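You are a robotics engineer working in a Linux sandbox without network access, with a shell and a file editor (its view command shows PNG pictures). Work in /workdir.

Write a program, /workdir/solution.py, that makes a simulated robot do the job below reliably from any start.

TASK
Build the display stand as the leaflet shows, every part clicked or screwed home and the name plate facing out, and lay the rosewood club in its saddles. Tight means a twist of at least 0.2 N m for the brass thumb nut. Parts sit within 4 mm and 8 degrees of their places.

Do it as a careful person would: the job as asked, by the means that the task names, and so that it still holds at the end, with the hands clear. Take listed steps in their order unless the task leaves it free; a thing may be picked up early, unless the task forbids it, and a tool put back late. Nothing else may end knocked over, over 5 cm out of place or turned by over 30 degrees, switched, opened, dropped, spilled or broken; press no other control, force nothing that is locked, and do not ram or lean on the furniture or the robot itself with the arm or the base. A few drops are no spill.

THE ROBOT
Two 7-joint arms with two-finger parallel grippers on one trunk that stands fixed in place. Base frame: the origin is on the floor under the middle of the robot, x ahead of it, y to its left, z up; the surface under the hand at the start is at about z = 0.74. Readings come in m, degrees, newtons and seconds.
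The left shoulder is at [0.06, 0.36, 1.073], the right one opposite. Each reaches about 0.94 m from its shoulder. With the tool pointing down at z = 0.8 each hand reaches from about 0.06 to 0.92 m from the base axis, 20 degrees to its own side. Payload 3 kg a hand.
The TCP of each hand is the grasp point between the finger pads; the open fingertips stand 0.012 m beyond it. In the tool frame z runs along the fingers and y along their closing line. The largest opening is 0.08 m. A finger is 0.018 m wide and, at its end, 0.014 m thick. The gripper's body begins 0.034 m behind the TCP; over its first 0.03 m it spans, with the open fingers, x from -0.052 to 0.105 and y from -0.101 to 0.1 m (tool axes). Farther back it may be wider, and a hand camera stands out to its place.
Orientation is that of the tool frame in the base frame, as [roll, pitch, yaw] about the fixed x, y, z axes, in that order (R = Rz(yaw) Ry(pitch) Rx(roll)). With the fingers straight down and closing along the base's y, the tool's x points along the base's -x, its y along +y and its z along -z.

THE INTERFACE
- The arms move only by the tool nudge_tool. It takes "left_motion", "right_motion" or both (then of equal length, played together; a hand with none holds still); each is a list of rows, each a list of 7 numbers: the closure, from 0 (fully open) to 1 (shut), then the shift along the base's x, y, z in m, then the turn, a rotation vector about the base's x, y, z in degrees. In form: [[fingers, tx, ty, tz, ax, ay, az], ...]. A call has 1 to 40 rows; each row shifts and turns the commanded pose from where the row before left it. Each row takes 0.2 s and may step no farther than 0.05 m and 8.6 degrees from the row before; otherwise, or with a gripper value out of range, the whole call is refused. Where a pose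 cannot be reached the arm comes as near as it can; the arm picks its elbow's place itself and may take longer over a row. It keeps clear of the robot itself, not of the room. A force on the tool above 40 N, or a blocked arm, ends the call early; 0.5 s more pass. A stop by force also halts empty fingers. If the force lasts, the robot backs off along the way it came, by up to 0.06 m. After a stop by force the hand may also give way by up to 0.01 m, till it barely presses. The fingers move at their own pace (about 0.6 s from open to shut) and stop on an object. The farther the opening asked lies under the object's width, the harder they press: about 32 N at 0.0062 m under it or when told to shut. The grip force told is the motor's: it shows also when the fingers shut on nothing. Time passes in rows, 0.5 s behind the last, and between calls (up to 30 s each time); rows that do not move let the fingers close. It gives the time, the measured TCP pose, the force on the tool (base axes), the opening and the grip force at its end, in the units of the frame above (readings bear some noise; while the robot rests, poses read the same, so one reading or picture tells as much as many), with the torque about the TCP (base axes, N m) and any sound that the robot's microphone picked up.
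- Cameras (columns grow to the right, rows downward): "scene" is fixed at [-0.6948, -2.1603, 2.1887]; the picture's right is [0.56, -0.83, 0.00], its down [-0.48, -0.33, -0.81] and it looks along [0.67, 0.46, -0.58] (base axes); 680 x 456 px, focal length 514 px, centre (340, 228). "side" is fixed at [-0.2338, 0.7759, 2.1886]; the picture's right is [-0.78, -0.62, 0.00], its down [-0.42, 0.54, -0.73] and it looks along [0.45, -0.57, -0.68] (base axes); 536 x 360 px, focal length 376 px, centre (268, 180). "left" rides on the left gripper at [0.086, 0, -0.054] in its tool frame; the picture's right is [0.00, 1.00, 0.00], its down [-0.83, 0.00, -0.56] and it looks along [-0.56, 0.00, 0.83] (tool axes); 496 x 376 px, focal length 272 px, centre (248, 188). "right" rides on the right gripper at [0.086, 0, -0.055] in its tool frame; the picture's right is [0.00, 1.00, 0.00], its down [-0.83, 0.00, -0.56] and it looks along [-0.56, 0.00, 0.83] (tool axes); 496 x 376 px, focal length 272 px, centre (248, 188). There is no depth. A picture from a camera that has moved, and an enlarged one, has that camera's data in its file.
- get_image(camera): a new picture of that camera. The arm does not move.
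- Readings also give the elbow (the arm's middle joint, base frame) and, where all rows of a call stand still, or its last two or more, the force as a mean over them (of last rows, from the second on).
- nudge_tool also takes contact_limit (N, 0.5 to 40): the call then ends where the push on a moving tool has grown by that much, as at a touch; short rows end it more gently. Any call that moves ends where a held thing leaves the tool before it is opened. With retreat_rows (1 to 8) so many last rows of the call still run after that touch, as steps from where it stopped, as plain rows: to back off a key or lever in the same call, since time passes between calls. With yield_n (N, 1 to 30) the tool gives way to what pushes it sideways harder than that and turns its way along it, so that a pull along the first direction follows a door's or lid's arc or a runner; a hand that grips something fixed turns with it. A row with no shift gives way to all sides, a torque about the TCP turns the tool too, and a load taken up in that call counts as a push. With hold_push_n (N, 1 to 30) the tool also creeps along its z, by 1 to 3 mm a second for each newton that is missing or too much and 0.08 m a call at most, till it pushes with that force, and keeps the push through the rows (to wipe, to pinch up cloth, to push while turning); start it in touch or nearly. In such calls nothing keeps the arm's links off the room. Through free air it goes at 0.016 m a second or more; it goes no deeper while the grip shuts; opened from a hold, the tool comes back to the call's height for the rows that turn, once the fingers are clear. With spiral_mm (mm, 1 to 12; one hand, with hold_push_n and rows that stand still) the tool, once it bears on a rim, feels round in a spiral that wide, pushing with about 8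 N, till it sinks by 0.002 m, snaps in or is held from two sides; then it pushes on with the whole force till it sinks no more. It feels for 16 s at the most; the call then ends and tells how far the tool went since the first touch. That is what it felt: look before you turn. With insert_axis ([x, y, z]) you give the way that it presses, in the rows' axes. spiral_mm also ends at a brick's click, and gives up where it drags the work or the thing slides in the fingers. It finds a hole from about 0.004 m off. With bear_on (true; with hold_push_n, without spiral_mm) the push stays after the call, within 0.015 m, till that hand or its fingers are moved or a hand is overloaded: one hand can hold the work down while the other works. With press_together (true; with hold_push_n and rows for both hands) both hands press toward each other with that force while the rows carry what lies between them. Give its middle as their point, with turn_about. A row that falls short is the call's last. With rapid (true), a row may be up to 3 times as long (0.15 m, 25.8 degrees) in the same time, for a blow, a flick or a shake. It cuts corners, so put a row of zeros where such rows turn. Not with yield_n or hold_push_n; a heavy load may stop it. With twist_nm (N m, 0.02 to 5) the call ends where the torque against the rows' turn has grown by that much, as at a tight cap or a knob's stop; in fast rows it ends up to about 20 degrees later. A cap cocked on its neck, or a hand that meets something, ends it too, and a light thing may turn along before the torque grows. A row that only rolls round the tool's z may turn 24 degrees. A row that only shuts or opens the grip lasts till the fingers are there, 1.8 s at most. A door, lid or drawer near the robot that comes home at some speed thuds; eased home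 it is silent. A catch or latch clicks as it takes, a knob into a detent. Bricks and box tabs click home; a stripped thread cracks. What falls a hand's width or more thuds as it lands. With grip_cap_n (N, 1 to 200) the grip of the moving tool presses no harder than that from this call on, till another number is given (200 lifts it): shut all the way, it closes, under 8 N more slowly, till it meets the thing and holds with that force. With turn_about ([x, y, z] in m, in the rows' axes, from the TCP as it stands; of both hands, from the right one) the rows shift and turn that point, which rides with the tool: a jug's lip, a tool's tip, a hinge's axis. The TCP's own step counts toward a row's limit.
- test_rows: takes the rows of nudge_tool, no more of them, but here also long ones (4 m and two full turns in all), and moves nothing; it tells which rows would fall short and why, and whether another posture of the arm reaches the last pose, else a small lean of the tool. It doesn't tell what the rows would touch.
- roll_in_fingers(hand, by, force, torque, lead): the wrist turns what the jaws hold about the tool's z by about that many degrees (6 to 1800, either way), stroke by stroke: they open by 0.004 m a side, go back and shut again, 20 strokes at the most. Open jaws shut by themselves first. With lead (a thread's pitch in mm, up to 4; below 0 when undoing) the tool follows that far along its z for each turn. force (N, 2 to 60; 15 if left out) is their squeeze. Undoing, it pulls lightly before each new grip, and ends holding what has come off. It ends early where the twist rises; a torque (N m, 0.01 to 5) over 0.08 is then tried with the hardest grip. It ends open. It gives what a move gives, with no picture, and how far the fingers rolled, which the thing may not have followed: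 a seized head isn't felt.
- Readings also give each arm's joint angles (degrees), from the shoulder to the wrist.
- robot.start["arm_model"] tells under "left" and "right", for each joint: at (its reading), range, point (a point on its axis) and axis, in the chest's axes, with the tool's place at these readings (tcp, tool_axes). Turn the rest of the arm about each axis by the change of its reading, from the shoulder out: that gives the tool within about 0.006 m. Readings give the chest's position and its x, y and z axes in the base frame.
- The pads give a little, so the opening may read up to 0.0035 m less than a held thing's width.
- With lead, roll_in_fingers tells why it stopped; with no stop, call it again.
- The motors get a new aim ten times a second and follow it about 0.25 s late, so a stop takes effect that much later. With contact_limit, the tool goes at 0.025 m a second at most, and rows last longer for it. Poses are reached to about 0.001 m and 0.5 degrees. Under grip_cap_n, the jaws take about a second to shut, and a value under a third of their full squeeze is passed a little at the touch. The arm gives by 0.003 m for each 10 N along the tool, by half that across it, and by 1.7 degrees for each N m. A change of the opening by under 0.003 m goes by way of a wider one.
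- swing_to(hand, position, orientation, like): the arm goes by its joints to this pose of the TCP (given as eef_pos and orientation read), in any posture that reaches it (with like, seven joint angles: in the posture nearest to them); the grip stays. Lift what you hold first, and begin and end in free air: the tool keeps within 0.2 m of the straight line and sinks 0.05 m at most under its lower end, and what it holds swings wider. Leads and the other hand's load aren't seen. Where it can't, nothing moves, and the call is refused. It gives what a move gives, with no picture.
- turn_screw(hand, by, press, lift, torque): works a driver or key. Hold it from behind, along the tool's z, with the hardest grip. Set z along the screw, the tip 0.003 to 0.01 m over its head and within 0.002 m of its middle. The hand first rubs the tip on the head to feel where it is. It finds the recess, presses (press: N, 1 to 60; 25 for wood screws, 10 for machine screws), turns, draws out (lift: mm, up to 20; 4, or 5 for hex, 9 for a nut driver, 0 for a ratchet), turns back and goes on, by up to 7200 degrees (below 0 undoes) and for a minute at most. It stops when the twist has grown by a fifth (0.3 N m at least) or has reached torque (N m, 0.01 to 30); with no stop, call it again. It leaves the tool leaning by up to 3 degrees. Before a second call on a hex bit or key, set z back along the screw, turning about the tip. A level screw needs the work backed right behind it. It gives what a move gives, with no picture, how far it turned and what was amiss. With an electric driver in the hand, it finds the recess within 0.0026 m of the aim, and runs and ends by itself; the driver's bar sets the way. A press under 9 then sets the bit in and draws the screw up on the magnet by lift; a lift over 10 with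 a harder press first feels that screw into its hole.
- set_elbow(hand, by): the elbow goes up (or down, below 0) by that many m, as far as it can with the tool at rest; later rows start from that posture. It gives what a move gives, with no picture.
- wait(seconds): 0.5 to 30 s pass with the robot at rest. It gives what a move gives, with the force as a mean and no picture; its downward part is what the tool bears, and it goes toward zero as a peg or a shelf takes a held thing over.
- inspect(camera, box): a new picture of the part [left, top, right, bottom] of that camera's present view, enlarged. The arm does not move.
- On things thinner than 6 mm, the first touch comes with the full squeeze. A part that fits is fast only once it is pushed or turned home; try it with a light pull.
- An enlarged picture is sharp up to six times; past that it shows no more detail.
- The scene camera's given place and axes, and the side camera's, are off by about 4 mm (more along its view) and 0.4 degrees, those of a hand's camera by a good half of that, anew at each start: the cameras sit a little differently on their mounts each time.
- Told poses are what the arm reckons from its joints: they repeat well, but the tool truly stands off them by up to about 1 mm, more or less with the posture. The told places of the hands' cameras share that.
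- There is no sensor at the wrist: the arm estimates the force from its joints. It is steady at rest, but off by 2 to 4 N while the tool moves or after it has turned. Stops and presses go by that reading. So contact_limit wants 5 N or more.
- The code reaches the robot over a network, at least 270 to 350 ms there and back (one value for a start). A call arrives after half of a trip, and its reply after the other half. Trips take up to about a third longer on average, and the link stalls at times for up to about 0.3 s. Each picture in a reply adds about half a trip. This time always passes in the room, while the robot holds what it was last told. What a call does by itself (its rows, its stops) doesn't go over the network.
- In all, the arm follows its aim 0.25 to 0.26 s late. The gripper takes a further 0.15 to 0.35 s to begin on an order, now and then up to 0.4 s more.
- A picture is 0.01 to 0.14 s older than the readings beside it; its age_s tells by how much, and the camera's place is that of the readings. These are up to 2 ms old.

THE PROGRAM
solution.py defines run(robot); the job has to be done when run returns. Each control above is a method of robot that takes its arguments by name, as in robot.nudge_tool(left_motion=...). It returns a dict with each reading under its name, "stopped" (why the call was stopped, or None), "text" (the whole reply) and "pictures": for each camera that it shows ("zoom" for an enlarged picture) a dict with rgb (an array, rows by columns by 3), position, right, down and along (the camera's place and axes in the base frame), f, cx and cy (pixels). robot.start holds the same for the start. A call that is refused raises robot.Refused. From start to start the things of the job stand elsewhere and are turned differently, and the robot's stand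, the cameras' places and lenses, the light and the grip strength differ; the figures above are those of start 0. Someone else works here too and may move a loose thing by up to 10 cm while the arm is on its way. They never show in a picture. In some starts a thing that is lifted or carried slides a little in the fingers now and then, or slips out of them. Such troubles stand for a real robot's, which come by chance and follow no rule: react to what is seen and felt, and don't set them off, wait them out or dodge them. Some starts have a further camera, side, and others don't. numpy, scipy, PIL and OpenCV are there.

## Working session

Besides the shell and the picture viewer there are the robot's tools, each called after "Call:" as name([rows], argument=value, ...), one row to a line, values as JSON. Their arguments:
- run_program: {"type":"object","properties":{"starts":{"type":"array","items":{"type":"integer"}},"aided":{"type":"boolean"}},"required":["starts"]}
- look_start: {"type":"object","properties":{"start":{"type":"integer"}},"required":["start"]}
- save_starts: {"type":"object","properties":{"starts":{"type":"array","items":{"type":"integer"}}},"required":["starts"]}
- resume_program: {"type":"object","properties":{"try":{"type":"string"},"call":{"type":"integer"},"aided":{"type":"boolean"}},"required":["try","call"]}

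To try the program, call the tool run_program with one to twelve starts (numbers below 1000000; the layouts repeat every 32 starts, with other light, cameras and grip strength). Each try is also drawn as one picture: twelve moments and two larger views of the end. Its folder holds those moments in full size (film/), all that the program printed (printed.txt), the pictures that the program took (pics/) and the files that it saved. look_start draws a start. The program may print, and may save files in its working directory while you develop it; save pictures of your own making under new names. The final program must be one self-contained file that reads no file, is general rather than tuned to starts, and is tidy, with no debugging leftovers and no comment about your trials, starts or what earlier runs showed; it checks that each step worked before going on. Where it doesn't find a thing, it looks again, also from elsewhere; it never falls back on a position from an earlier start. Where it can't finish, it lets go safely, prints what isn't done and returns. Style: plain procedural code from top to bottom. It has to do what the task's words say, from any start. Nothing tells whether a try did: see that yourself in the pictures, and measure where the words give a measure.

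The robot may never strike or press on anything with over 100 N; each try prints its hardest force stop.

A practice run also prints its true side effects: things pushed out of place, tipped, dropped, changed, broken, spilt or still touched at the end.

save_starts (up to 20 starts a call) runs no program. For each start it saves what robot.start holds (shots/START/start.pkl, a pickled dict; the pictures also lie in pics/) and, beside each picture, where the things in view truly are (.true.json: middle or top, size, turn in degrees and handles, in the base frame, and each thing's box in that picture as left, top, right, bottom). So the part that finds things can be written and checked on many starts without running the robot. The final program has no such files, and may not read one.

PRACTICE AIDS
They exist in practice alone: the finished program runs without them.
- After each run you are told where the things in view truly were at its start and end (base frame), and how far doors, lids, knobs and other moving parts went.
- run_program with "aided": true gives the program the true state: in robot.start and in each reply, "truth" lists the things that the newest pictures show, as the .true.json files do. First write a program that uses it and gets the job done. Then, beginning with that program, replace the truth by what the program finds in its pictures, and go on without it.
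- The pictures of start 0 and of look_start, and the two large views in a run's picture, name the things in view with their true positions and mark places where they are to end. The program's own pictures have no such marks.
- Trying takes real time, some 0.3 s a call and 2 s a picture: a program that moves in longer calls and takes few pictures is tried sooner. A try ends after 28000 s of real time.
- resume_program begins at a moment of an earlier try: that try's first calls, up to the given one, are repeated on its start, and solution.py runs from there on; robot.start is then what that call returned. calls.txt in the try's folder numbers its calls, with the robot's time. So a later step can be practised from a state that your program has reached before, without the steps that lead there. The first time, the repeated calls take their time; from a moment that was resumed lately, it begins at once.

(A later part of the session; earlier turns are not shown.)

Call:
run_program(starts=[77,85,103,102,96,92,104,98], aided=true)

```text
start 77: the program ran to its end; ended at 2540 s after 1005 calls; force stops 0; side effects: none; picture: runs/030_start77/film.png
truly, at the start (base frame, m): walnut plinth middle [0.813, 0.146, 0.764], turned -91.0 degrees; red leather panel middle [0.786, -0.178, 0.755], turned 0.0 degrees; wooden token middle [0.875, 0.637, 0.751], turned -156.0 degrees; silver washer middle [0.688, -0.384, 0.744], turned -53.0 degrees; name plate middle [0.643, 0.502, 0.764], turned -90.0 degrees; silver washer middle [0.763, -0.342, 0.744], turned 70.0 degrees; rosewood club middle [0.658, 0.14, 0.774], turned -90.0 degrees; slim pillar middle [0.694, 0.479, 0.781], turned 95.0 degrees; brass thumb nut middle [0.579, -0.127, 0.748],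 turned 69.0 degrees; brass thumb nut middle [0.618, -0.19, 0.752], turned -48.0 degrees; silver concho middle [0.571, 0.004, 0.753], turned 33.0 degrees; stout pillar middle [0.934, 0.218, 0.777], turned -16.0 degrees; small saddle middle [0.639, 0.629, 0.752], turned -87.0 degrees; silver concho middle [0.562, -0.241, 0.753], turned -176.0 degrees; large saddle middle [0.773, 0.47, 0.756], turned -90.0 degrees; brass tray middle [0.761, -0.22, 0.747], turned -90.0 degrees
truly, at the end (base frame, m): walnut plinth middle [0.799, 0.145, 0.764], turned -94.0 degrees; red leather panel middle [0.811, 0.144, 0.768], turned -94.0 degrees; wooden token middle [0.811, 0.143, 0.775], turned -96.0 degrees; name plate middle [0.755, 0.148, 0.772], turned -94.0 degrees; silver washer middle [0.818, 0.228, 0.776], turned 97.0 degrees; rosewood club middle [0.658, 0.14, 0.774], turned -90.0 degrees; slim pillar middle [0.824, 0.318, 0.79], turned 86.0 degrees; stout pillar middle [0.798, -0.031, 0.79], turned -95.0 degrees; small saddle middle [0.639, 0.651, 0.755], turned -91.0 degrees; silver concho middle [0.765, 0.257, 0.768], turned -135.0 degrees; large saddle middle [0.79, 0.461, 0.756], turned -92.0 degrees
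! examine nut [0.806  0.0591] (array([0.8058, 0.059 , 0.7821]), 1)
! examine nut [ 0.6181 -0.1901] (array([ 0.6181, -0.1902,  0.7444]), 0)
! examine nut [ 0.618  -0.1902] (array([ 0.618 , -0.1903,  0.7443]), 0)
! examine nut [ 0.6177 -0.1901] (array([ 0.6182, -0.1903,  0.7443]), 0)
! examine nut [ 0.618  -0.1905] (array([ 0.6181, -0.1904,  0.7444]), 1)
! examine nut [ 0.6182 -0.1907] (array([ 0.618 , -0.1901,  0.7441]), 0)
! examine nut [ 0.6179 -0.1906] (array([ 0.618 , -0.1902,  0.7442]), 0)
! examine nut [ 0.6178 -0.1904] (array([ 0.618 , -0.1902,  0.7442]), 0)
! examine nut [ 0.6181 -0.1907] (array([ 0.6183, -0.1902,  0.7442]), 0)
! examine nut [ 0.6179 -0.1903] (array([ 0.6182, -0.1904,  0.7443]), 0)
! examine nut [ 0.6182 -0.1906] (array([ 0.618 , -0.19  ,  0.7442]), 0)
! examine nut [ 0.618  -0.1903] (array([ 0.618 , -0.1902,  0.7442]), 0)
! examine nut [ 0.618  -0.1903] (array([ 0.6179, -0.1901,  0.7444]), 1)
! examine plate [0.6446 0.502 ] (array([0.644 , 0.5015, 0.7443]), 1)
Not done: small saddle, large saddle, club
! JUDGE ['small saddle off [-318.6 -206.9  -76.2] tilt 90 spin 3.0', 'large saddle off [-489.6  -43.   -75.2] tilt 0 spin 2.0', 'club off [  37.9 -148.5  -91.1] tilt 0 spin 4.0']

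start 85: the program ran to its end; ended at 225 s after 89 calls; force stops 0; side effects: none; picture: runs/030_start85/film.png
truly, at the start (base frame, m): walnut plinth middle [0.764, 0.127, 0.764], turned -91.0 degrees; red leather panel middle [0.733, -0.18, 0.755], turned 0.0 degrees; wooden token middle [0.776, 0.606, 0.751], turned 74.0 degrees; silver washer middle [0.589, -0.357, 0.744], turned 136.0 degrees; name plate middle [0.593, 0.502, 0.764], turned -90.0 degrees; silver washer middle [0.794, -0.261, 0.748], turned -139.0 degrees; rosewood club middle [0.579, 0.151, 0.774], turned -92.0 degrees; slim pillar middle [0.928, 0.567, 0.777], turned 22.0 degrees; brass thumb nut middle [0.915, -0.336, 0.748], turned -11.0 degrees; brass thumb nut middle [0.528, -0.208, 0.748], turned -9.0 degrees; silver concho middle [0.645, -0.257, 0.757], turned -87.0 degrees; stout pillar middle [0.823, 0.467, 0.782], turned -90.0 degrees; small saddle middle [0.733, 0.552, 0.756], turned -90.0 degrees; silver concho middle [0.872, -0.112, 0.753], turned -50.0 degrees; large saddle middle [0.723, 0.47, 0.756], turned -90.0 degrees; brass tray middle [0.708, -0.222, 0.747], turned -90.0 degrees
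truly, at the end (base frame, m): walnut plinth middle [0.764, 0.127, 0.764], turned -91.0 degrees; red leather panel middle [0.542, 0.202, 0.744], turned 90.0 degrees; wooden token middle [0.776, 0.606, 0.751], turned 74.0 degrees; silver washer middle [0.589, -0.357, 0.744], turned 136.0 degrees; name plate middle [0.593, 0.502, 0.764], turned -90.0 degrees; silver washer middle [0.794, -0.261, 0.748], turned -139.0 degrees; rosewood club middle [0.579, 0.151, 0.774], turned -92.0 degrees; slim pillar middle [0.928, 0.567, 0.777], turned 22.0 degrees; brass thumb nut middle [0.915, -0.336, 0.748], turned -11.0 degrees; brass thumb nut middle [0.528, -0.208, 0.748], turned -9.0 degrees; silver concho middle [0.645, -0.257, 0.757], turned -87.0 degrees; stout pillar middle [0.823, 0.467, 0.782], turned -90.0 degrees; small saddle middle [0.733, 0.552, 0.756], turned -90.0 degrees; silver concho middle [0.872, -0.112, 0.753], turned -50.0 degrees; large saddle middle [0.723, 0.47, 0.756], turned -90.0 degrees
! examine panel [0.5311 0.2306] (array([0.5425, 0.2025, 0.7394]), 0)
Not done: panel, washer, washer, nut, nut, token, plate, concho, concho, slim pillar, stout pillar, small saddle, large saddle, club
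! JUDGE ['panel off [ -71.1 -235.3  -24. ] tilt 0 spin 1.0', 'washer off [302.4  24.8 -28.4] tilt 0 spin 0', 'washer off [472.4  24.8 -28.4] tilt 0 spin 0', 'nut off [ 254.1 -242.1  -41. ] tilt 0 spin 0', 'nut off [ 424.1 -242.1  -41. ] tilt 0 spin 0', 'token off [-479.1   -8.4  -24. ] tilt 0 spin 165.0', 'plate off [-372.  -133.5   -8. ] tilt 0 spin 1.0', 'concho off [127.1 154.2 -14.6] tilt 0 spin 0', 'concho off [347.1 154.2 -14.6] tilt 0 spin 0', 'slim pillar off [-267.8  144.3  -12. ] tilt 0 spin -67.0', 'stout pillar off [-516.    41.1   -7. ] tilt 0 spin 1.0', 'small saddle off [-249.4  -50.4  -75.2] tilt 0 spin 1.0', 'large saddle off [-517.2  -59.   -75.2] tilt 0 spin 1.0', 'club off [   2.3 -193.6  -91.1] tilt 0 spin -1.0']

start 103: the program ran to its end; ended at 1614 s after 679 calls; force stops 0; side effects: none; picture: runs/030_start103/film.png
truly, at the start (base frame, m): walnut plinth middle [0.784, -0.02, 0.764], turned -84.0 degrees; red leather panel middle [0.733, -0.33, 0.755], turned 0.0 degrees; wooden token middle [0.517, 0.207, 0.751], turned 163.0 degrees; silver washer middle [0.912, -0.316, 0.744], turned 112.0 degrees; name plate middle [0.593, 0.352, 0.764], turned -90.0 degrees; silver washer middle [0.668, -0.401, 0.748], turned -154.0 degrees; rosewood club middle [0.608, -0.01, 0.774], turned -90.0 degrees; slim pillar middle [0.626, 0.333, 0.781], turned -85.0 degrees; brass thumb nut middle [0.64, -0.533, 0.748], turned -123.0 degrees; brass thumb nut middle [0.766, -0.532, 0.748], turned 45.0 degrees; silver concho middle [0.573, -0.319, 0.757], turned 150.0 degrees; stout pillar middle [0.729, 0.515, 0.777], turned -82.0 degrees; small saddle middle [0.733, 0.402, 0.756], turned -90.0 degrees; silver concho middle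 [0.575, -0.498, 0.753], turned -86.0 degrees; large saddle middle [0.723, 0.32, 0.756], turned -90.0 degrees; brass tray middle [0.708, -0.372, 0.747], turned -90.0 degrees
truly, at the end (base frame, m): walnut plinth middle [0.781, -0.019, 0.764], turned -85.0 degrees; red leather panel middle [0.793, -0.017, 0.768], turned 95.0 degrees; wooden token middle [0.793, -0.018, 0.775], turned -85.0 degrees; name plate middle [0.737, -0.023, 0.772], turned -85.0 degrees; silver washer middle [0.801, -0.102, 0.776], turned -160.0 degrees; rosewood club middle [0.79, 0.004, 0.866], turned -85.0 degrees; slim pillar middle [0.777, 0.157, 0.79], turned -85.0 degrees; brass thumb nut middle [0.785, 0.067, 0.789], turned 139.0 degrees; brass thumb nut middle [0.801, -0.102, 0.789], turned 139.0 degrees; silver concho middle [0.729, 0.087, 0.768], turned 126.0 degrees; stout pillar middle [0.809, -0.192, 0.79], turned 95.0 degrees; small saddle middle [0.777, 0.157, 0.832], turned -85.0 degrees; silver concho middle [0.749, -0.132, 0.768], turned -66.0 degrees; large saddle middle [0.809, -0.192, 0.832], turned 95.0 degrees
! examine plate [0.5934 0.3519] (array([0.5928, 0.3515, 0.7442]), 0)
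! examine club [ 0.6078 -0.0097] (array([ 0.6073, -0.0081,  0.7423]), 1)
! examine club [0.7868 0.0049] (array([0.7904, 0.0067, 0.8347]), 3)
The stand is built and the club is on it.
! JUDGE ['club off [0.9 2.8 0.9] tilt 3 spin 0.0']

start 102: the program ran to its end; ended at 2184 s after 905 calls; force stops 0; side effects: none; picture: runs/030_start102/film.png
truly, at the start (base frame, m): walnut plinth middle [0.722, -0.022, 0.764], turned -88.0 degrees; red leather panel middle [0.683, -0.33, 0.755], turned 0.0 degrees; wooden token middle [0.911, 0.507, 0.751], turned -33.0 degrees; silver washer middle [0.865, -0.436, 0.744], turned 46.0 degrees; name plate middle [0.543, 0.352, 0.764], turned -90.0 degrees; silver washer middle [0.926, -0.36, 0.744], turned 139.0 degrees; rosewood club middle [0.54, -0.006, 0.774], turned -90.0 degrees; slim pillar middle [0.732, 0.54, 0.777], turned 84.0 degrees; brass thumb nut middle [0.843, -0.186, 0.748], turned 144.0 degrees; brass thumb nut middle [0.692, -0.507, 0.748], turned 80.0 degrees; silver concho middle [0.609, -0.443, 0.757], turned 176.0 degrees; stout pillar middle [0.773, 0.317, 0.782], turned -90.0 degrees; small saddle middle [0.527, 0.486, 0.752], turned 67.0 degrees; silver concho middle [0.537, -0.308, 0.757], turned 177.0 degrees; large saddle middle [0.673, 0.32, 0.756], turned -90.0 degrees; pillar tray middle [0.658, 0.352, 0.748], turned -90.0 degrees
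truly, at the end (base frame, m): walnut plinth middle [0.719, -0.023, 0.764], turned -87.0 degrees; red leather panel middle [0.732, -0.022, 0.768], turned 92.0 degrees; wooden token middle [0.732, -0.022, 0.775], turned -88.0 degrees; silver washer middle [0.735, -0.107, 0.776], turned 77.0 degrees; name plate middle [0.675, -0.025, 0.772], turned -87.0 degrees; rosewood club middle [0.726, 0.0, 0.866], turned -88.0 degrees; slim pillar middle [0.723, 0.152, 0.79], turned 92.0 degrees; brass thumb nut middle [0.727, 0.063, 0.789], turned 46.0 degrees; brass thumb nut middle [0.735, -0.107, 0.789], turned -39.0 degrees; silver concho middle [0.672, 0.085, 0.768], turned -121.0 degrees; stout pillar middle [0.739, -0.197, 0.79], turned 92.0 degrees; small saddle middle [0.723, 0.152, 0.832], turned 93.0 degrees; silver concho middle [0.682, -0.135, 0.768], turned 180.0 degrees; large saddle middle [0.739, -0.197, 0.832], turned 92.0 degrees
! SLIPPED nut 281 [ 0.7357 -0.1655  0.8009] 0.0
! examine nut [ 0.7367 -0.1648] (array([ 0.7772, -0.1715,  0.7641]), 1)
! examine plate [0.5424 0.3519] (array([0.5427, 0.3517, 0.7433]), 0)
! examine club [ 0.5398 -0.0063] (array([ 0.5426, -0.0065,  0.7384]), 5)
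! examine club [0.7264 0.0004] (array([0.7263, 0.    , 0.8302]), 0)
The stand is built and the club is on it.
! JUDGE []

start 96: the program ran to its end; ended at 1721 s after 703 calls; force stops 0; side effects: prize club is still touched; picture: runs/030_start96/film.png
truly, at the start (base frame, m): walnut plinth middle [0.69, -0.009, 0.764], turned -94.0 degrees; red leather panel middle [0.633, -0.33, 0.755], turned 0.0 degrees; wooden token middle [0.659, 0.505, 0.751], turned 173.0 degrees; silver washer middle [0.474, -0.339, 0.748], turned -89.0 degrees; name plate middle [0.493, 0.352, 0.764], turned -90.0 degrees; silver washer middle [0.531, -0.512, 0.744], turned -38.0 degrees; rosewood club middle [0.508, -0.01, 0.774], turned -90.0 degrees; slim pillar middle [0.535, 0.373, 0.781], turned 56.0 degrees; brass thumb nut middle [0.463, -0.4, 0.752], turned -9.0 degrees; brass thumb nut middle [0.429, -0.192, 0.748], turned 115.0 degrees; silver concho middle [0.413, -0.395, 0.753], turned 25.0 degrees; stout pillar middle [0.539, 0.477, 0.777], turned -26.0 degrees; small saddle middle [0.633, 0.402, 0.756], turned -90.0 degrees; silver concho middle [0.42, -0.502, 0.753], turned 46.0 degrees; large saddle middle [0.623, 0.32, 0.756], turned -90.0 degrees; pillar tray middle [0.608, 0.352, 0.748], turned -90.0 degrees
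truly, at the end (base frame, m): walnut plinth middle [0.674, -0.039, 0.764], turned -90.0 degrees; red leather panel middle [0.686, -0.039, 0.768], turned 89.0 degrees; name plate middle [0.63, -0.037, 0.778], turned -90.0 degrees; rosewood club middle [0.334, -0.116, 0.775], turned -41.0 degrees; slim pillar middle [0.687, 0.136, 0.79], turned 89.0 degrees; stout pillar middle [0.685, -0.214, 0.79], turned 90.0 degrees; small saddle middle [0.687, 0.136, 0.832], turned 89.0 degrees; large saddle middle [0.665, 0.291, 0.756], turned 177.0 degrees; brass tray middle [0.609, -0.377, 0.747], turned -89.0 degrees
! SLIPPED washer 88 [ 0.5639 -0.4654  0.7803] 0.0
! examine washer [ 0.5642 -0.4654] (array([ 0.5431, -0.4951,  0.7393]), 0)
! examine washer [ 0.4745 -0.339 ] (array([ 0.4742, -0.339 ,  0.7434]), 0)
! examine plate [0.4923 0.3519] (array([0.4929, 0.3519, 0.743 ]), 0)
! examine large saddle [0.6223 0.3198] (array([0.6653, 0.2906, 0.7432]), 0)
Not done: large saddle, club
! JUDGE ['nut off [-170.    0.    0.] tilt 0 spin 0', 'token unseen', 'plate off [-2. -0.  6.] tilt 7 spin 0.0', 'concho off [-220.     1.     0.4] tilt 0 spin 0', 'large saddle off [-505.   -21.   -75.2] tilt 0 spin 87.0', 'club off [ 100.  -348.2  -90.1] tilt 5 spin 49.0']

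start 92: the program ran to its end; ended at 1457 s after 598 calls; force stops 0; side effects: none; picture: runs/030_start92/film.png
truly, at the start (base frame, m): walnut plinth middle [0.751, -0.009, 0.764], turned -92.0 degrees; red leather panel middle [0.733, -0.33, 0.755], turned 0.0 degrees; wooden token middle [0.656, 0.493, 0.751], turned 120.0 degrees; silver washer middle [0.875, -0.185, 0.744], turned -112.0 degrees; name plate middle [0.593, 0.352, 0.764], turned -90.0 degrees; silver washer middle [0.918, -0.281, 0.744], turned 2.0 degrees; rosewood club middle [0.574, -0.008, 0.774], turned -93.0 degrees; slim pillar middle [0.625, 0.368, 0.781], turned 20.0 degrees; brass thumb nut middle [0.817, -0.52, 0.748], turned -48.0 degrees; brass thumb nut middle [0.654, -0.503, 0.748], turned -134.0 degrees; silver concho middle [0.64, -0.424, 0.757], turned -145.0 degrees; stout pillar middle [0.777, 0.516, 0.777], turned 10.0 degrees; small saddle middle [0.733, 0.402, 0.756], turned -90.0 degrees; silver concho middle [0.57, -0.303, 0.757], turned -92.0 degrees; large saddle middle [0.723, 0.32, 0.756], turned -90.0 degrees; brass tray middle [0.708, -0.372, 0.747], turned -90.0 degrees
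truly, at the end (base frame, m): walnut plinth middle [0.749, -0.009, 0.764], turned -92.0 degrees; red leather panel middle [0.761, -0.009, 0.768], turned 88.0 degrees; wooden token middle [0.761, -0.009, 0.775], turned -93.0 degrees; silver washer middle [0.758, -0.094, 0.776], turned 155.0 degrees; name plate middle [0.705, -0.007, 0.772], turned -92.0 degrees; rosewood club middle [0.574, -0.008, 0.774], turned -93.0 degrees; slim pillar middle [0.767, 0.166, 0.79], turned 88.0 degrees; silver concho middle [0.703, -0.117, 0.768], turned -147.0 degrees; stout pillar middle [0.755, -0.184, 0.79], turned -92.0 degrees; small saddle middle [0.767, 0.166, 0.832], turned -92.0 degrees; silver concho middle [0.711, 0.103, 0.768], turned -124.0 degrees; large saddle middle [0.723, 0.32, 0.756], turned -90.0 degrees
truly, parts that move: brown carton back bottom flap turns from 90 (shut) to 0 (open) degrees: 0 at the start, 0 to 0 on the way, 0 at the end; brown carton left bottom flap turns from 90 (shut) to 0 (open) degrees: 0 at the start, 0 to 0 on the way, 0 at the end
! examine plate [0.5936 0.3515] (array([0.5932, 0.3517, 0.7444]), 0)
Not done: large saddle, club
! JUDGE ['large saddle off [-502.9  -49.5  -75.2] tilt 0 spin 2.0', 'club off [  28.2 -183.1  -91.1] tilt 0 spin -1.0']

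start 104: the program ran to its end; ended at 1861 s after 779 calls; force stops 0; side effects: none; picture: runs/030_start104/film.png
truly, at the start (base frame, m): walnut plinth middle [0.614, 0.048, 0.764], turned -92.0 degrees; red leather panel middle [0.583, -0.28, 0.755], turned 0.0 degrees; wooden token middle [0.474, 0.546, 0.751], turned 82.0 degrees; silver washer middle [0.74, -0.116, 0.744], turned -27.0 degrees; name plate middle [0.443, 0.402, 0.764], turned -90.0 degrees; silver washer middle [0.764, -0.403, 0.744], turned -31.0 degrees; rosewood club middle [0.452, 0.044, 0.774], turned -91.0 degrees; slim pillar middle [0.502, 0.465, 0.781], turned -173.0 degrees; brass thumb nut middle [0.636, -0.341, 0.752], turned -137.0 degrees; brass thumb nut middle [0.644, -0.477, 0.748], turned 179.0 degrees; silver concho middle [0.39, -0.448, 0.753], turned -50.0 degrees; stout pillar middle [0.375, 0.444, 0.778], turned -134.0 degrees; small saddle middle [0.769, 0.555, 0.752], turned -79.0 degrees; silver concho middle [0.562, -0.479, 0.753], turned 159.0 degrees; large saddle middle [0.573, 0.37, 0.756], turned -90.0 degrees; brass tray middle [0.558, -0.322, 0.747], turned -90.0 degrees
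truly, at the end (base frame, m): walnut plinth middle [0.612, 0.046, 0.764], turned -92.0 degrees; red leather panel middle [0.625, 0.046, 0.768], turned 88.0 degrees; wooden token middle [0.625, 0.047, 0.775], turned -92.0 degrees; silver washer middle [0.627, 0.131, 0.776], turned 45.0 degrees; name plate middle [0.568, 0.048, 0.772], turned -92.0 degrees; silver washer middle [0.622, -0.039, 0.776], turned -4.0 degrees; rosewood club middle [0.622, 0.069, 0.866], turned -92.0 degrees; slim pillar middle [0.629, 0.221, 0.79], turned 89.0 degrees; brass thumb nut middle [0.622, -0.039, 0.789], turned 58.0 degrees; brass thumb nut middle [0.626, 0.131, 0.789], turned 86.0 degrees; silver concho middle [0.567, -0.063, 0.768], turned -37.0 degrees; stout pillar middle [0.619, -0.129, 0.79], turned -91.0 degrees; small saddle middle [0.629, 0.221, 0.832], turned -91.0 degrees; silver concho middle [0.573, 0.157, 0.768], turned -98.0 degrees; large saddle middle [0.619, -0.129, 0.832], turned -91.0 degrees; pillar tray middle [0.558, 0.402, 0.748], turned -90.0 degrees
! examine plate [0.4427 0.4018] (array([0.4435, 0.4018, 0.7433]), 0)
! examine stout pillar [0.3731 0.4417] (array([0.3784, 0.4469, 0.7407]), 6)
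! examine club [0.4516 0.0449] (array([0.4482, 0.0457, 0.7426]), 1)
! examine club [0.4486 0.0441] None
! examine club [0.4513 0.0445] (array([0.4528, 0.045 , 0.7387]), 2)
! examine club [0.6213 0.0697] (array([0.6214, 0.07  , 0.8314]), 1)
The stand is built and the club is on it.
! JUDGE []

start 98: the program ran to its end; ended at 1973 s after 822 calls; force stops 0; side effects: none; picture: runs/030_start98/film.png
truly, at the start (base frame, m): walnut plinth middle [0.593, 0.138, 0.764], turned -91.0 degrees; red leather panel middle [0.583, -0.18, 0.755], turned 0.0 degrees; wooden token middle [0.503, 0.673, 0.751], turned -104.0 degrees; silver washer middle [0.73, -0.01, 0.744], turned 103.0 degrees; name plate middle [0.429, 0.494, 0.764], turned -90.0 degrees; silver washer middle [0.583, -0.365, 0.744], turned -114.0 degrees; rosewood club middle [0.458, 0.14, 0.774], turned -90.0 degrees; slim pillar middle [0.769, 0.397, 0.777], turned 102.0 degrees; brass thumb nut middle [0.754, -0.147, 0.748], turned -46.0 degrees; brass thumb nut middle [0.378, -0.241, 0.748], turned -47.0 degrees; silver concho middle [0.381, 0.035, 0.753], turned -101.0 degrees; stout pillar middle [0.659, 0.459, 0.782], turned -90.0 degrees; small saddle middle [0.753, 0.598, 0.752], turned 113.0 degrees; silver concho middle [0.465, -0.372, 0.753], turned 58.0 degrees; large saddle middle [0.559, 0.462, 0.756], turned -90.0 degrees; brass tray middle [0.558, -0.222, 0.747], turned -90.0 degrees
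truly, at the end (base frame, m): walnut plinth middle [0.593, 0.137, 0.764], turned -91.0 degrees; red leather panel middle [0.605, 0.137, 0.768], turned 89.0 degrees; wooden token middle [0.605, 0.136, 0.775], turned -92.0 degrees; silver washer middle [0.606, 0.222, 0.776], turned 86.0 degrees; name plate middle [0.549, 0.137, 0.772], turned -91.0 degrees; silver washer middle [0.603, 0.052, 0.776], turned -72.0 degrees; rosewood club middle [0.603, 0.16, 0.866], turned -91.0 degrees; slim pillar middle [0.607, 0.312, 0.79], turned 90.0 degrees; brass thumb nut middle [0.604, 0.052, 0.789], turned -168.0 degrees; brass thumb nut middle [0.606, 0.222, 0.789], turned -76.0 degrees; silver concho middle [0.552, 0.248, 0.768], turned -57.0 degrees; stout pillar middle [0.603, -0.038, 0.79], turned -90.0 degrees; small saddle middle [0.607, 0.312, 0.832], turned 89.0 degrees; silver concho middle [0.55, 0.028, 0.768], turned 57.0 degrees; large saddle middle [0.603, -0.038, 0.832], turned -90.0 degrees; pillar tray middle [0.544, 0.494, 0.748], turned -90.0 degrees
! examine washer [ 0.7297 -0.0085] (array([ 0.7306, -0.01  ,  0.7407]), 0)
! examine washer [ 0.7296 -0.0083] (array([ 0.7304, -0.0096,  0.7399]), 0)
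! examine washer [ 0.7297 -0.0087] (array([ 0.7302, -0.0097,  0.7403]), 0)
! examine nut [ 0.7544 -0.1471] None
! examine nut [ 0.7642 -0.2228] (array([ 0.7646, -0.2233,  0.7412]), 0)
! examine token [0.3823 0.0302] None
! examine token [0.5024 0.673 ] (array([0.5021, 0.6732, 0.7398]), 0)
! examine plate [0.4294 0.4944] (array([0.4288, 0.4944, 0.7437]), 0)
! examine small saddle [0.752  0.5988] (array([0.7523, 0.5986, 0.7395]), 0)
! examine club [0.4581 0.1404] (array([0.4573, 0.1418, 0.7409]), 0)
! examine club [0.6013 0.1604] (array([0.6032, 0.1613, 0.8325]), 1)
The stand is built and the club is on it.
! JUDGE []
```

```bash
cd /workdir; ls -l --time-style=full-iso runs/030*/printed.txt | awk '{print substr($7,1,8),$9}'; echo; tail -n +20 runs/030_start85/log.txt | cut -c1-220 | head -60
```

```text
16:43:04 runs/030_start102/printed.txt
16:31:08 runs/030_start103/printed.txt
16:35:15 runs/030_start104/printed.txt
16:44:29 runs/030_start77/printed.txt
15:57:53 runs/030_start85/printed.txt
16:28:02 runs/030_start92/printed.txt
16:31:58 runs/030_start96/printed.txt
16:35:16 runs/030_start98/printed.txt

STEP panel (0, 12, 0) 100.2 15:55:10
   snapshot 53 
  plan right table 0.57 [ 0.7335 -0.1794  0.7513] [0. 0. 0.] [0.531  0.229  0.7403] [90. -0.  0.] 0
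      look panel v25 share 0.94 rating 0.94 moved [-0.6 -0.8 -0. ] [-0.  -0.  -0.2]
      look panel v26 share 0.88 rating 0.88 moved [-0.5  0.  -0.4] [0. 0. 0.]
    carry 57 heights [48, 60, 93, 103, 103, 103, 103, 103, 83, 81, 77, 74, 68, 66, 50]
      held panel v27 share 0.83 rating 0.83 moved [ 0.3 -0.3 -0.2] [-0.1 -0.3  0.1]
    #68 172.5 56:35 nudge r contac=6 [531.  228.4 754.2] F [ 0.6 -0.3 -0.1] gap 51.2 | stopped in row 8 (right hand): TOUCH
   snapshot 70 
  plan left seat 0.08 [0.5309 0.2294 0.7403] [-90.  -0.   0.] [0.7766 0.1289 0.7643] [-90.   0.   0.] 0
        truth red leather panel [0.531, 0.229, 0.744] yaw 90.0 tilt 0
      look panel v28 share 0.87 rating 0.87 moved [ 1.1 -0.1 -0.4] [-0. -0.  0.]
        truth red leather panel [0.542, 0.202, 0.744] yaw 90.0 tilt 0
      look panel v29 share 0.24 rating 0.24 moved [-5.7  2.7  0. ] [-0.  0.  0.]
      recognise panel v32 share 0.85 rating 397.30 moved [-28.  -11.5  -0.6] [-0.3 -0.2 -0. ]
! examine panel [0.5311 0.2306] (array([0.5425, 0.2025, 0.7394]), 0)
   snapshot 84 
Not done: panel, washer, washer, nut, nut, token, plate, concho, concho, slim pillar, stout pillar, small saddle, large saddle, club
! JUDGE ['panel off [ -71.1 -235.3  -24. ] tilt 0 spin 1.0', 'washer off [302.4  24.8 -28.4] tilt 0 spin 0', 'washer off [472.4  24.8 -28.4] tilt 0 spin 0', 'nut off [ 254.1 -242.1  -41. ] tilt 0 spin 0', 'nut off [ 424.
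```

```bash
cd /workdir && awk '/STEP large saddle/{f=1} f' runs/030_start92/log.txt | cut -c1-330 | head -40; echo ------; awk '/STEP plate/{f=1} f' runs/030_start96/log.txt | grep -v "stroke" | cut -c1-230 | head -150
```

```text
STEP large saddle (175, 12, 55) 1444.7 16:27:46
   snapshot 593 
Not done: large saddle, club
! JUDGE ['large saddle off [-502.9  -49.5  -75.2] tilt 0 spin 2.0', 'club off [  28.2 -183.1  -91.1] tilt 0 spin -1.0']
------
STEP plate (0, -44, -12) 1201.6 16:22:48
   snapshot 470 
      recognise plate v85 share 0.72 rating 143.47 moved [-0.   0.6 -1.1] [-0.2 -0.1  0.1]
! examine plate [0.4923 0.3519] (array([0.4929, 0.3519, 0.743 ]), 0)
   snapshot 476 
  plan left seat 0.24 [0.4929 0.3519 0.743 ] [-90.   0.  -0.] [ 0.6464 -0.0061  0.7522] [-94.  -0.  -0.] 0
      look plate v86 share 0.90 rating 0.90 moved [ 0.6 -0.   0. ] [ 0.  -0.  -0.1]
      look plate v87 share 0.78 rating 0.78 moved [0.7 0.1 0. ] [-0.  0.  0.]
    carry 37 heights [70, 70, 70, 77, 79, 78, 60, 60, 78, 78]
      held plate v88 share 0.87 rating 0.87 moved [0.1 0.1 0.3] [-0.   0.2 -0. ]
      stand plinth v88 share 0.70 rating 0.70 moved [-0.6  0.6  0.5] [-0.1  0.2 -0. ]
      held plate v90 share 0.87 rating 0.87 moved [-0.1 -0.   0.3] [-0.   0.3 -0. ]
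      stand plinth v90 share 0.69 rating 0.69 moved [-0.1 -0.5  0.4] [-0.2  0.  -0.1]
    #492 1253.7 23:41 nudge l contac=6 [644.2 -40.5 793.2] F [-1.5 -0.8 -0.3] gap 5.9 | stopped in row 7 (left hand): TOUCH
    lowered [ 0.  -0.5  6.4]
    #493 1261.3 23:56 nudge l hold_p=8 spiral=3 insert=[ 0  0 -1] [644.7 -41.3 786.8] F [-1.8  1.2  1.6] gap 5.9 | the left tool went since the first touch: [0.0006, -0.0005, -0.0002] stopped in row 3 (left hand): it sank and bear
    #494 1263.3 24:01 nudge l contac=14 [644.6 -41.7 786.8] F [ 1.4 -0.5  0.1] gap 5.9 | stopped in row 5 (left hand): TOUCH
    pressed [ 0.4 -1.7 -0. ]
        truth name plate [0.647, -0.004, 0.778] yaw -94.0 tilt 7
      stand plinth v91 share 0.68 rating 0.68 moved [ 0.1  0.2 -0.1] [ 0.2 -0.1 -0.1]
      seated plate v92 share 0.67 rating 0.67 moved [-1.8  0.   0.8] [-0.1  0.7  0.2]
STEP concho (110, -42, -10) 1267.1 16:24:07
   snapshot 498 
  plan right seat 0.0 [ 0.4123 -0.3949  0.7402] [45. -0. -0.] [ 0.6404 -0.1152  0.7546] [41. -0.  0.] 0
      look concho v93 share 0.86 rating 0.86 moved [ 0.7 -0.4  0. ] [-0.  0. -0.]
      look concho v94 share 0.82 rating 0.82 moved [0.2 0.4 0.1] [-0. -0.  0.]
    carry 45 heights [44, 53, 43, 42, 42, 42, 42, 50, 64, 64, 64, 64]
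      held concho v95 share 0.68 rating 0.68 moved [-0.4 -0.2  0.5] [-0.2 -0.4 -0. ]
      stand plinth v95 share 0.73 rating 0.73 moved [ 0.1 -0.4 -0.5] [-0.1 -0.3  0.4]
      held concho v97 share 0.66 rating 0.66 moved [-0.4 -0.1  0.2] [-0.1  0.1 -0. ]
      stand plinth v97 share 0.72 rating 0.72 moved [ 0.1 -0.  -0.1] [ 0.  -0.1 -0. ]
    #516 1306.0 24:46 nudge r contac=6 [ 641.7 -114.8  787.3] F [-1.  -0.6  1.1] gap 26.9 | stopped in row 4 (right hand): TOUCH
    lowered [0.2 0.5 9.7]
    #517 1308.7 24:52 nudge r hold_p=8 spiral=3 insert=[ 0  0 -1] [ 641.1 -115.6  778.3] F [0.6 0.8 1. ] gap 26.9 | the right tool went since the first touch: [-0.0004, -0.0004, -0.0007] heard: snap stopped in row 3 (right hand): 
    #518 1310.6 24:55 nudge r contac=14 [ 641.1 -115.6  778.3] F [-0.5 -0.2  0.4] gap 26.9 | stopped in row 5 (right hand): TOUCH
    pressed [-0.4 -0.3  0.7]
        truth silver concho [0.641, -0.116, 0.768] yaw 22.0 tilt 0
      stand plinth v98 share 0.75 rating 0.75 moved [0.2 0.1 0.2] [ 0.   0.1 -0.1]
STEP concho (-110, -42, -10) 1313.9 16:25:00
   snapshot 521 
  plan right seat 0.0 [ 0.4189 -0.5019  0.7402] [30.  0.  0.] [0.6562 0.1036 0.7546] [131.   0.   0.] 0
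      look concho v99 share 0.87 rating 0.87 moved [ 0.7 -0.2  0.1] [-0.  0.  0.]
      look concho v100 share 0.84 rating 0.84 moved [0.3 0.3 0.1] [-0. -0.  0.]
    carry 76 heights [44, 44, 50, 50, 42, 42, 42, 45, 50, 52, 62, 62, 71, 79, 90, 90, 90, 90, 80]
      held concho v101 share 0.67 rating 0.67 moved [-0.3 -0.   0.3] [ 0.1 -0.   0. ]
      stand plinth v101 share 0.54 rating 0.54 moved [-0.6  0.9  0. ] [ 0.3 -0.1  0.1]
      held concho v103 share 0.69 rating 0.69 moved [-0.3  0.1  0.2] [0.2 0.1 0. ]
      stand plinth v103 share 0.52 rating 0.52 moved [ 0.2 -0.3  0.1] [ 0.1 -0.1  0.1]
    #538 1355.8 25:46 nudge r contac=6 [657.4 104.2 787.5] F [-0.9 -0.3  0.4] gap 26.9 | stopped in row 5 (right hand): TOUCH
    lowered [1.  0.3 9.9]
    #539 1358.3 25:51 nudge r hold_p=8 spiral=3 insert=[ 0  0 -1] [656.9 103.6 778.5] F [-0.9  0.   1.3] gap 26.9 | the right tool went since the first touch: [0.0, -0.0003, -0.0007] heard: snap stopped in row 3 (right hand): it s
    #540 1360.2 25:53 nudge r contac=14 [656.9 103.6 778.5] F [0.1 0.  0.1] gap 26.9 | stopped in row 6 (right hand): TOUCH
    pressed [ 0.5 -0.3  0.9]
        truth silver concho [0.656, 0.104, 0.768] yaw 146.0 tilt 0
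      stand plinth v104 share 0.50 rating 0.50 moved [-0.2  0.6 -0. ] [-0.1  0.1 -0. ]
STEP slim pillar (-175, 12, -11.5) 1363.3 16:25:57
   snapshot 543 
  plan left seat 0.0 [0.5343 0.3728 0.7442] [-35.   0.  -0.] [0.7155 0.1652 0.7528] [-4.  0. -0.] 0
      look slim pillar v105 share 0.75 rating 0.75 moved [ 0.1  0.  -0.1] [0.  0.  0.5]
      look slim pillar v106 share 0.76 rating 0.76 moved [ 0.  -0.2 -0.1] [-0.   0.   0.1]
    carry 32 heights [75, 75, 83, 83, 83, 96, 96, 96]
      held slim pillar v107 share 0.73 rating 0.73 moved [ 0.5  0.6 -0.6] [-0.  -0.3  0. ]
      stand plinth v107 share 0.70 rating 0.70 moved [ 0.8 -1.  -0.2] [-0.2  0.  -0.1]
      held slim pillar v109 share 0.67 rating 0.67 moved [0.  0.  0.1] [ 0.1  0.  -0.1]
      stand plinth v109 share 0.71 rating 0.71 moved [ 0.1 -0.3 -0.2] [-0.  -0.1 -0. ]
    #560 1399.0 26:37 nudge l contac=6 [714.  164.3 807.1] F [ 1.   1.2 -3.4] gap 23.8 | heard: snap stopped in row 10 (left hand): TOUCH
    lowered [ 0.  -0.2 -0. ]
    #561 1401.0 26:40 nudge l contac=14 [714.  164.3 807.1] F [-0.9  0.  -1. ] gap 23.8 | stopped in row 6 (left hand): TOUCH
    pressed [ 0.  -0.2 -0. ]
        truth slim pillar [0.715, 0.165, 0.79] yaw 86.0 tilt 0
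      stand plinth v110 share 0.73 rating 0.73 moved [-0.1 -0.3  0. ] [ 0.   0.1 -0.1]
STEP stout pillar (175, 12, -11.5) 1404.7 16:26:45
   snapshot 564 
  plan left table 0.4 [0.5381 0.4768 0.7402] [-26.   0.   0.] [ 0.449  -0.132   0.7402] [-180.   -0.    0.] 0
      look stout pillar v111 share 0.73 rating 0.73 moved [ 0.2 -0.1 -0.2] [-0.  -0.  -0.5]
      look stout pillar v112 share 0.68 rating 0.68 moved [-0.5  0.1  0. ] [-0.   0.   0.1]
    carry 81 heights [77, 83, 83, 80, 100, 100, 100, 83, 79, 77, 77, 77, 77, 77, 77, 79, 100, 102, 103, 93, 77]
      held stout pillar v113 share 0.72 rating 0.72 moved [ 0.4 -0.1 -0.2] [ 0.2 -0.2  0.3]
    #579 1445.0 27:31 nudge l contac=6 [ 449.8 -131.4  794.8] F [-2.1  0.6  1. ] gap 39.9 | stopped in row 7 (left hand): TOUCH
   snapshot 581 
  plan right seat 0.0 [ 0.4496 -0.1313  0.7402] [90. -0.  0.] [ 0.6894 -0.1847  0.7529] [-4. -0. -0.] 0
        truth stout pillar [0.449, -0.131, 0.777] yaw 180.0 tilt 0
      look stout pillar v114 share 0.81 rating 0.81 moved [ 0.7  0.  -0.1] [ 0.   0.  -0.1]
      look stout pillar v115 share 0.81 rating 0.81 moved [-0.4  0.2  0. ] [ 0.   0.  -0.1]
    carry 40 heights [77, 84, 103, 104, 105, 105, 104, 106, 95, 95]
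      held stout pillar v116 share 0.69 rating 0.69 moved [-0.2  0.3 -0.1] [ 0.4 -0.1  0.3]
      stand plinth v116 share 0.81 rating 0.81 moved [-0.9  0.4  0.3] [0.  0.1 0. ]
      held stout pillar v118 share 0.71 rating 0.71 moved [0. 0. 0.] [-0.1 -0.  -0.1]
      stand plinth v118 share 0.81 rating 0.81 moved [-0.1  0.4  0.1] [-0.   0.1 -0. ]
    #600 1494.3 28:13 nudge r contac=6 [ 690.5 -183.8  807.7] F [-0.5  1.2 -2.7] gap 31.8 | heard: snap stopped in row 10 (right hand): TOUCH
    lowered [-0.1  0.1  0.5]
    #601 1496.3 28:17 nudge r contac=14 [ 690.5 -183.8  807.7] F [-1.3 -0.1  0.3] gap 31.8 | stopped in row 6 (right hand): TOUCH
    pressed [-0.1  0.1  0.5]
        truth stout pillar [0.691, -0.184, 0.79] yaw 86.0 tilt 0
      stand plinth v119 share 0.81 rating 0.81 moved [-0.1 -0.4 -0. ] [ 0.  -0.1  0.1]
STEP small saddle (-175, 12, 55) 1500.3 16:28:20
   snapshot 604 
  plan left seat 0.0 [0.6321 0.4017 0.7442] [-90.  -0.   0.] [0.7147 0.1656 0.8195] [-94.   0.  -0.] 0
      look small saddle v120 share 0.85 rating 0.85 moved [ 0.2 -1.2 -0.2] [-0.  -0.  -0.2]
      look small saddle v121 share 0.88 rating 0.88 moved [-0.5  0.2  0.1] [-0.  -0.  -0.1]
    carry 23 heights [36, 56, 55, 55, 93, 113]
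    carry 38 heights [113, 113, 93, 63, 53, 54, 55, 57, 59, 54]
        truth walnut plinth [0.674, -0.039, 0.764] yaw -90.0 tilt 0
        truth red leather panel [0.686, -0.039, 0.768] yaw 89.0 tilt 0
        truth wooden token [0.687, -0.039, 0.775] yaw -91.0 tilt 0
        truth silver washer [0.688, 0.046, 0.776] yaw -68.0 tilt 0
        truth name plate [0.63, -0.037, 0.778] yaw -91.0 tilt 7
        truth silver washer [0.686, -0.124, 0.776] yaw -28.0 tilt 0
        truth rosewood club [0.34, -0.116, 0.776] yaw -41.0 tilt 8
        truth slim pillar [0.688, 0.136, 0.79] yaw 89.0 tilt 0
        truth brass thumb nut [0.687, 0.046, 0.789] yaw -55.0 tilt 0
        truth brass thumb nut [0.685, -0.124, 0.789] yaw -89.0 tilt 0
        truth silver concho [0.631, -0.149, 0.768] yaw 25.0 tilt 0
        truth stout pillar [0.685, -0.214, 0.79] yaw 90.0 tilt 0
        truth silver concho [0.633, 0.071, 0.768] yaw 150.0 tilt 0
        truth large saddle [0.665, 0.291, 0.756] yaw 177.0 tilt 0
        truth brass tray [0.609, -0.376, 0.747] yaw -89.0 tilt 0
      SLID small saddle 0.22 0.41
      held small saddle v122 share 0.41 rating 0.41 moved [ -2.7  -0.2 -10.3] [-0.8  8.8 -1.4]
    #620 1543.5 28:58 nudge l contac=6 [ 448.8 -133.1  787.9] F [0.1 0.  0.2] gap 57.0 | stopped in row 3 (left hand): TOUCH
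    #621 1546.2 29:01 nudge l contac=6 [ 448.6 -132.1  776.3] F [ 0.1  3.6 -0.6] gap 57.0 | stopped in row 9 (left hand): TOUCH
    carry 25 heights [45, 45, 45, 45, 44, 44, 44]
        truth pillar tray [0.606, 0.329, 0.748] yaw -95.0 tilt 0
      SLID small saddle 0.36 0.84
      held small saddle v123 share 0.84 rating 0.84 moved [-1.3  0.6 -9.6] [1.1 1.1 1.5]
    #626 1558.4 29:12 nudge l contac=6 [448.7 -20.5 772.5] F [2.2 1.1 1.3] gap 57.0 | stopped in row 8 (left hand): TOUCH
        truth small saddle [0.449, -0.02, 0.752] yaw 0.0 tilt 0
        truth rosewood club [0.337, -0.116, 0.776] yaw -41.0 tilt 7
    again plinth [-17.0637 -30.7577  -1.3227] (0.57, 0.62)
    again leaflet [-0.1133  0.2647  0.6684] (0.78, 1.02)
    again brass tray [ 0.6122 -4.2513  0.3922] (0.66, 0.84)
    again pillar tray [ -0.5385 -23.0525  -0.643 ] (0.62, 0.72)
   snapshot 666 
  plan left seat 0.0 [ 0.4492 -0.0206  0.7402] [-90.  -0.   0.] [0.6869 0.1359 0.8192] [-0.  0. -0.] 0
      look small saddle v142 share 0.82 rating 0.82 moved [-0.   0.  -0.2] [-0.  -0.   0.3]
      look small saddle v143 share 0.82 rating 0.82 moved [-0.2 -0.1 -0.3] [-0.  -0.   0.1]
    carry 39 heights [34, 56, 55, 55, 54, 62, 69, 86, 113, 113]
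      held small saddle v144 share 0.92 rating 0.92 moved [-0.6  0.4 -0.1] [-0.1  0.1  0. ]
      stand plinth v144 share 0.72 rating 0.72 moved [0.7 0.2 0.3] [-0.1  0.   0. ]
      held small saddle v146 share 0.92 rating 0.92 moved [0.  0.1 0.1] [ 0.  -0.1  0. ]
      stand plinth v146 share 0.71 rating 0.71 moved [ 0.  -0.4 -0.2] [-0.2 -0.1 -0.1]
    #683 1680.2 31:13 nudge l contac=6 [686.4 135.2 831.3] F [ 0.5 -1.1 -2.6] gap 29.7 | heard: snap stopped in row 8 (left hand): TOUCH
    lowered [ 0.1 -0.2 -0.3]
    #684 1682.2 31:16 nudge l contac=14 [686.4 135.2 831.3] F [-0.3  1.1  0.3] gap 29.7 | stopped in row 5 (left hand): TOUCH
    pressed [ 0.1 -0.2 -0.3]
        truth small saddle [0.687, 0.136, 0.832] yaw 89.0 tilt 0
      stand plinth v147 share 0.70 rating 0.70 moved [-0.6 -0.1 -0. ] [0.2 0.2 0.2]
STEP large saddle (175, 12, 55) 1686.0 16:31:21
   snapshot 687 
  plan left table 0.4 [0.6223 0.3198 0.7442] [-0.  0. -0.] [ 0.449  -0.076   0.7402] [-90.  -0.   0.] 0
```

```bash
cd /workdir && awk '/STEP large saddle/{f=1} f' runs/030_start96/log.txt | cut -c1-330 | head -14; sed -n '604,622p' runs/030_start96/calls.txt; echo -----; awk '/STEP nut \(85/{f=1} f' runs/030_start77/log.txt | grep -v "   stroke " | cut -c1-200 | head -58
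```

```text
STEP large saddle (175, 12, 55) 1686.0 16:31:21
   snapshot 687 
  plan left table 0.4 [0.6223 0.3198 0.7442] [-0.  0. -0.] [ 0.449  -0.076   0.7402] [-90.  -0.   0.] 0
      look large saddle v148 share 0.05 rating 0.05 moved [-6.8  0.9 -0. ] [ 0. -0. -2.]
      recognise large saddle v151 share 0.78 rating 211.01 moved [-29.2 -43.1  -0.9] [-0.1  0.1 86.5]
! examine large saddle [0.6223 0.3198] (array([0.6653, 0.2906, 0.7432]), 0)
   snapshot 697 
Not done: large saddle, club
! JUDGE ['nut off [-170.    0.    0.] tilt 0 spin 0', 'token unseen', 'plate off [-2. -0.  6.] tilt 7 spin 0.0', 'concho off [-220.     1.     0.4] tilt 0 spin 0', 'large saddle off [-505.   -21.   -75.2] tilt 0 spin 87.0', 'club off [ 100.  -348.2  -90.1] tilt 5 spin 49.0']
604 1500.6 s get_image
605 1505.5 s nudge_tool
606 1508.5 s swing_to
607 1508.9 s test_rows
608 1509.4 s test_rows
609 1513.7 s nudge_tool
610 1514.0 s inspect
611 1518.5 s nudge_tool
612 1518.8 s inspect
613 1522.3 s nudge_tool
614 1524.3 s nudge_tool
615 1525.8 s nudge_tool
616 1531.5 s nudge_tool
617 1532.7 s nudge_tool
618 1541.4 s nudge_tool
619 1541.7 s inspect
620 1543.5 s nudge_tool
621 1546.2 s nudge_tool
622 1547.7 s nudge_tool
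-----
STEP nut (85, 12, 17) 405.6 16:02:18
   snapshot 173 
  plan left seat 3.45 [ 0.5794 -0.1268  0.7401] [-15.  20.   0.] [0.8235 0.0604 0.7809] [-46.  20.  -0.] 0
      look nut v55 share 0.85 rating 0.85 moved [ 0.2 -0.5  0. ] [-0. -0. -0.]
      look nut v56 share 0.66 rating 0.66 moved [-0.7 -0.1  0.2] [-0. -0. -0.]
    carry 35 heights [97, 97, 97, 97, 77, 59, 54, 65, 78]
      held nut v57 share 0.76 rating 0.76 moved [-0.2  0.1 -0.1] [0.  0.6 0. ]
      stand plinth v57 share 0.69 rating 0.69 moved [ 0.  -0.2  0. ] [-0.1  0.1  0.2]
      held nut v59 share 0.58 rating 0.58 moved [-0.4  0.1  0.2] [-0.  -0.3 -0. ]
      stand plinth v59 share 0.67 rating 0.67 moved [-0.2  0.2 -0.1] [-0.1 -0.  -0.1]
    #189 447.7 03:10 nudge l contac=6 [824.3  60.1 804. ] F [ 0.  -0.8  0.7] gap 26.5 | stopped in row 4 (left hand): TOUCH
    strokes -20 70 7.2
        truth walnut plinth [0.799, 0.145, 0.764] yaw -94.0 tilt 0
        truth red leather panel [0.811, 0.144, 0.768] yaw -94.0 tilt 0
        truth silver washer [0.805, 0.059, 0.776] yaw 18.0 tilt 0
        truth silver washer [0.817, 0.229, 0.776] yaw 98.0 tilt 0
        truth brass thumb nut [0.805, 0.06, 0.789] yaw -97.0 tilt 0
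      stand plinth v60 share 0.17 rating 0.17 moved [ 1.8 -3.1  0.4] [0.3 0.1 0.1]
    again plinth [-12.6257  -0.9366  -0.0462] (0.7, 0.77)
    again leaflet [-0.2353 -0.6441 -0.0577] (0.83, 0.98)
    again brass tray [-1.0467  1.3103  0.1141] (0.63, 0.73)
    again pillar tray [ 0.2919 -0.3313 -1.8212] (0.66, 0.7)
    again club [-0.2872  0.7587  0.6366] (0.82, 0.91)
      recognise nut v81 share 0.71 rating 102.60 moved [-0.  -0.2  1. ] [ 0.7 -0.7 -0. ]
! examine nut [0.806  0.0591] (array([0.8058, 0.059 , 0.7821]), 1)
   snapshot 369 
  plan left seat 3.11 [0.8058 0.059  0.7821] [-34.  11.   1.] [0.806  0.0591 0.7811] [-19.  10.  -0.] 0
      look nut v82 share 0.96 rating 0.96 moved [-0.5 -0.1 -0.3] [-0.1 -0.1 -0. ]
      look nut v83 share 0.85 rating 0.85 moved [ 0.  -0.3 -0.2] [-0.  -0.3 -0. ]
    strokes -40 60 0.6
      screwed nut v84 share 0.75 rating 0.75 moved [-1.1 -0.4 -0.1] [ 0. -0.  0.]
      stand plinth v85 share 0.70 rating 0.70 moved [ 0.1 -1.6 -0.3] [-0.1  0.1 -0. ]
STEP nut (-85, 12, 17) 1043.7 16:19:10
   snapshot 439 
  plan right table 1.33 [ 0.6179 -0.1901  0.7441] [150.  20.  -0.] [0.597  0.194  0.7401] [90. 20.  0.] 0
      look nut v86 share 0.93 rating 0.93 moved [ 0.2 -0.4  0.1] [ 0.  0. -0.]
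      look nut v87 share 0.69 rating 0.69 moved [-0.1  0.4  0.2] [ 0.  0. -0.]
    #447 1075.2 19:36 nudge r contac=7 [ 618.3 -190.8  764.3] F [-0.8 -1.7  2.3] gap 36.3 | stopped in row 9 (right hand): TOUCH
      recognise nut v90 share 0.85 rating 140.36 moved [ 0.1 -0.1  0.1] [-0.1  0.   0. ]
! examine nut [ 0.6181 -0.1901] (array([ 0.6181, -0.1902,  0.7444]), 0)
   snapshot 455 
  plan right table 1.17 [ 0.6181 -0.1902  0.7444] [-30. -20.  -0.] [0.618  0.033  0.7401] [ 75. -20.  -0.] 0
      look nut v91 share 0.87 rating 0.87 moved [-0.2  0.1  0.1] [ 0. -0.  0.]
      look nut v92 share 0.86 rating 0.86 moved [ 0.  -0.   0.2] [-0. -0. -0.]
    #462 1120.8 20:13 nudge r contac=7 [ 617.7 -189.8  764.6] F [-0.5  1.   1.6] gap 35.7 | stopped in row 8 (right hand): TOUCH
      recognise nut v95 share 0.86 rating 141.32 moved [ 0.1 -0.1 -0.4] [-0.2 -0.1  0. ]
! examine nut [ 0.618  -0.1902] (array([ 0.618 , -0.1903,  0.7443]), 0)
   snapshot 470 
  plan right table 1.66 [ 0.618  -0.1903  0.7443] [-30. -30.  -0.] [0.618  0.033  0.7401] [ 90. -30.   0.] 0
      look nut v96 share 0.94 rating 0.94 moved [0.1 0.1 0.1] [ 0. -0.  0.]
      look nut v97 share 0.79 rating 0.79 moved [-0.5  0.1  0.2] [ 0. -0.  0.]
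      recognise nut v100 share 0.85 rating 140.16 moved [ 0.5 -0.2 -0.2] [0.3 0.1 0. ]
! examine nut [ 0.6177 -0.1901] (array([ 0.6182, -0.1903,  0.7443]), 0)
   snapshot 485 
  plan left seat 1.84 [ 0.6182 -0.1903  0.7443] [60.  0.  0.] [0.8168 0.2286 0.7808] [-49.  -0.  -0.] 0
      look nut v101 share 0.94 rating 0.94 moved [-0.3  0.1  0. ] [ 0. -0. -0.]
      look nut v102 share 0.86 rating 0.86 moved [ 0.  -0.3  0. ] [ 0. -0. -0.]
    #493 1205.5 21:19 nudge l contac=7 [ 617.9 -190.1  765. ] F [-0.7 -0.5  1. ] gap 36.1 | stopped in row 8 (left hand): TOUCH
```

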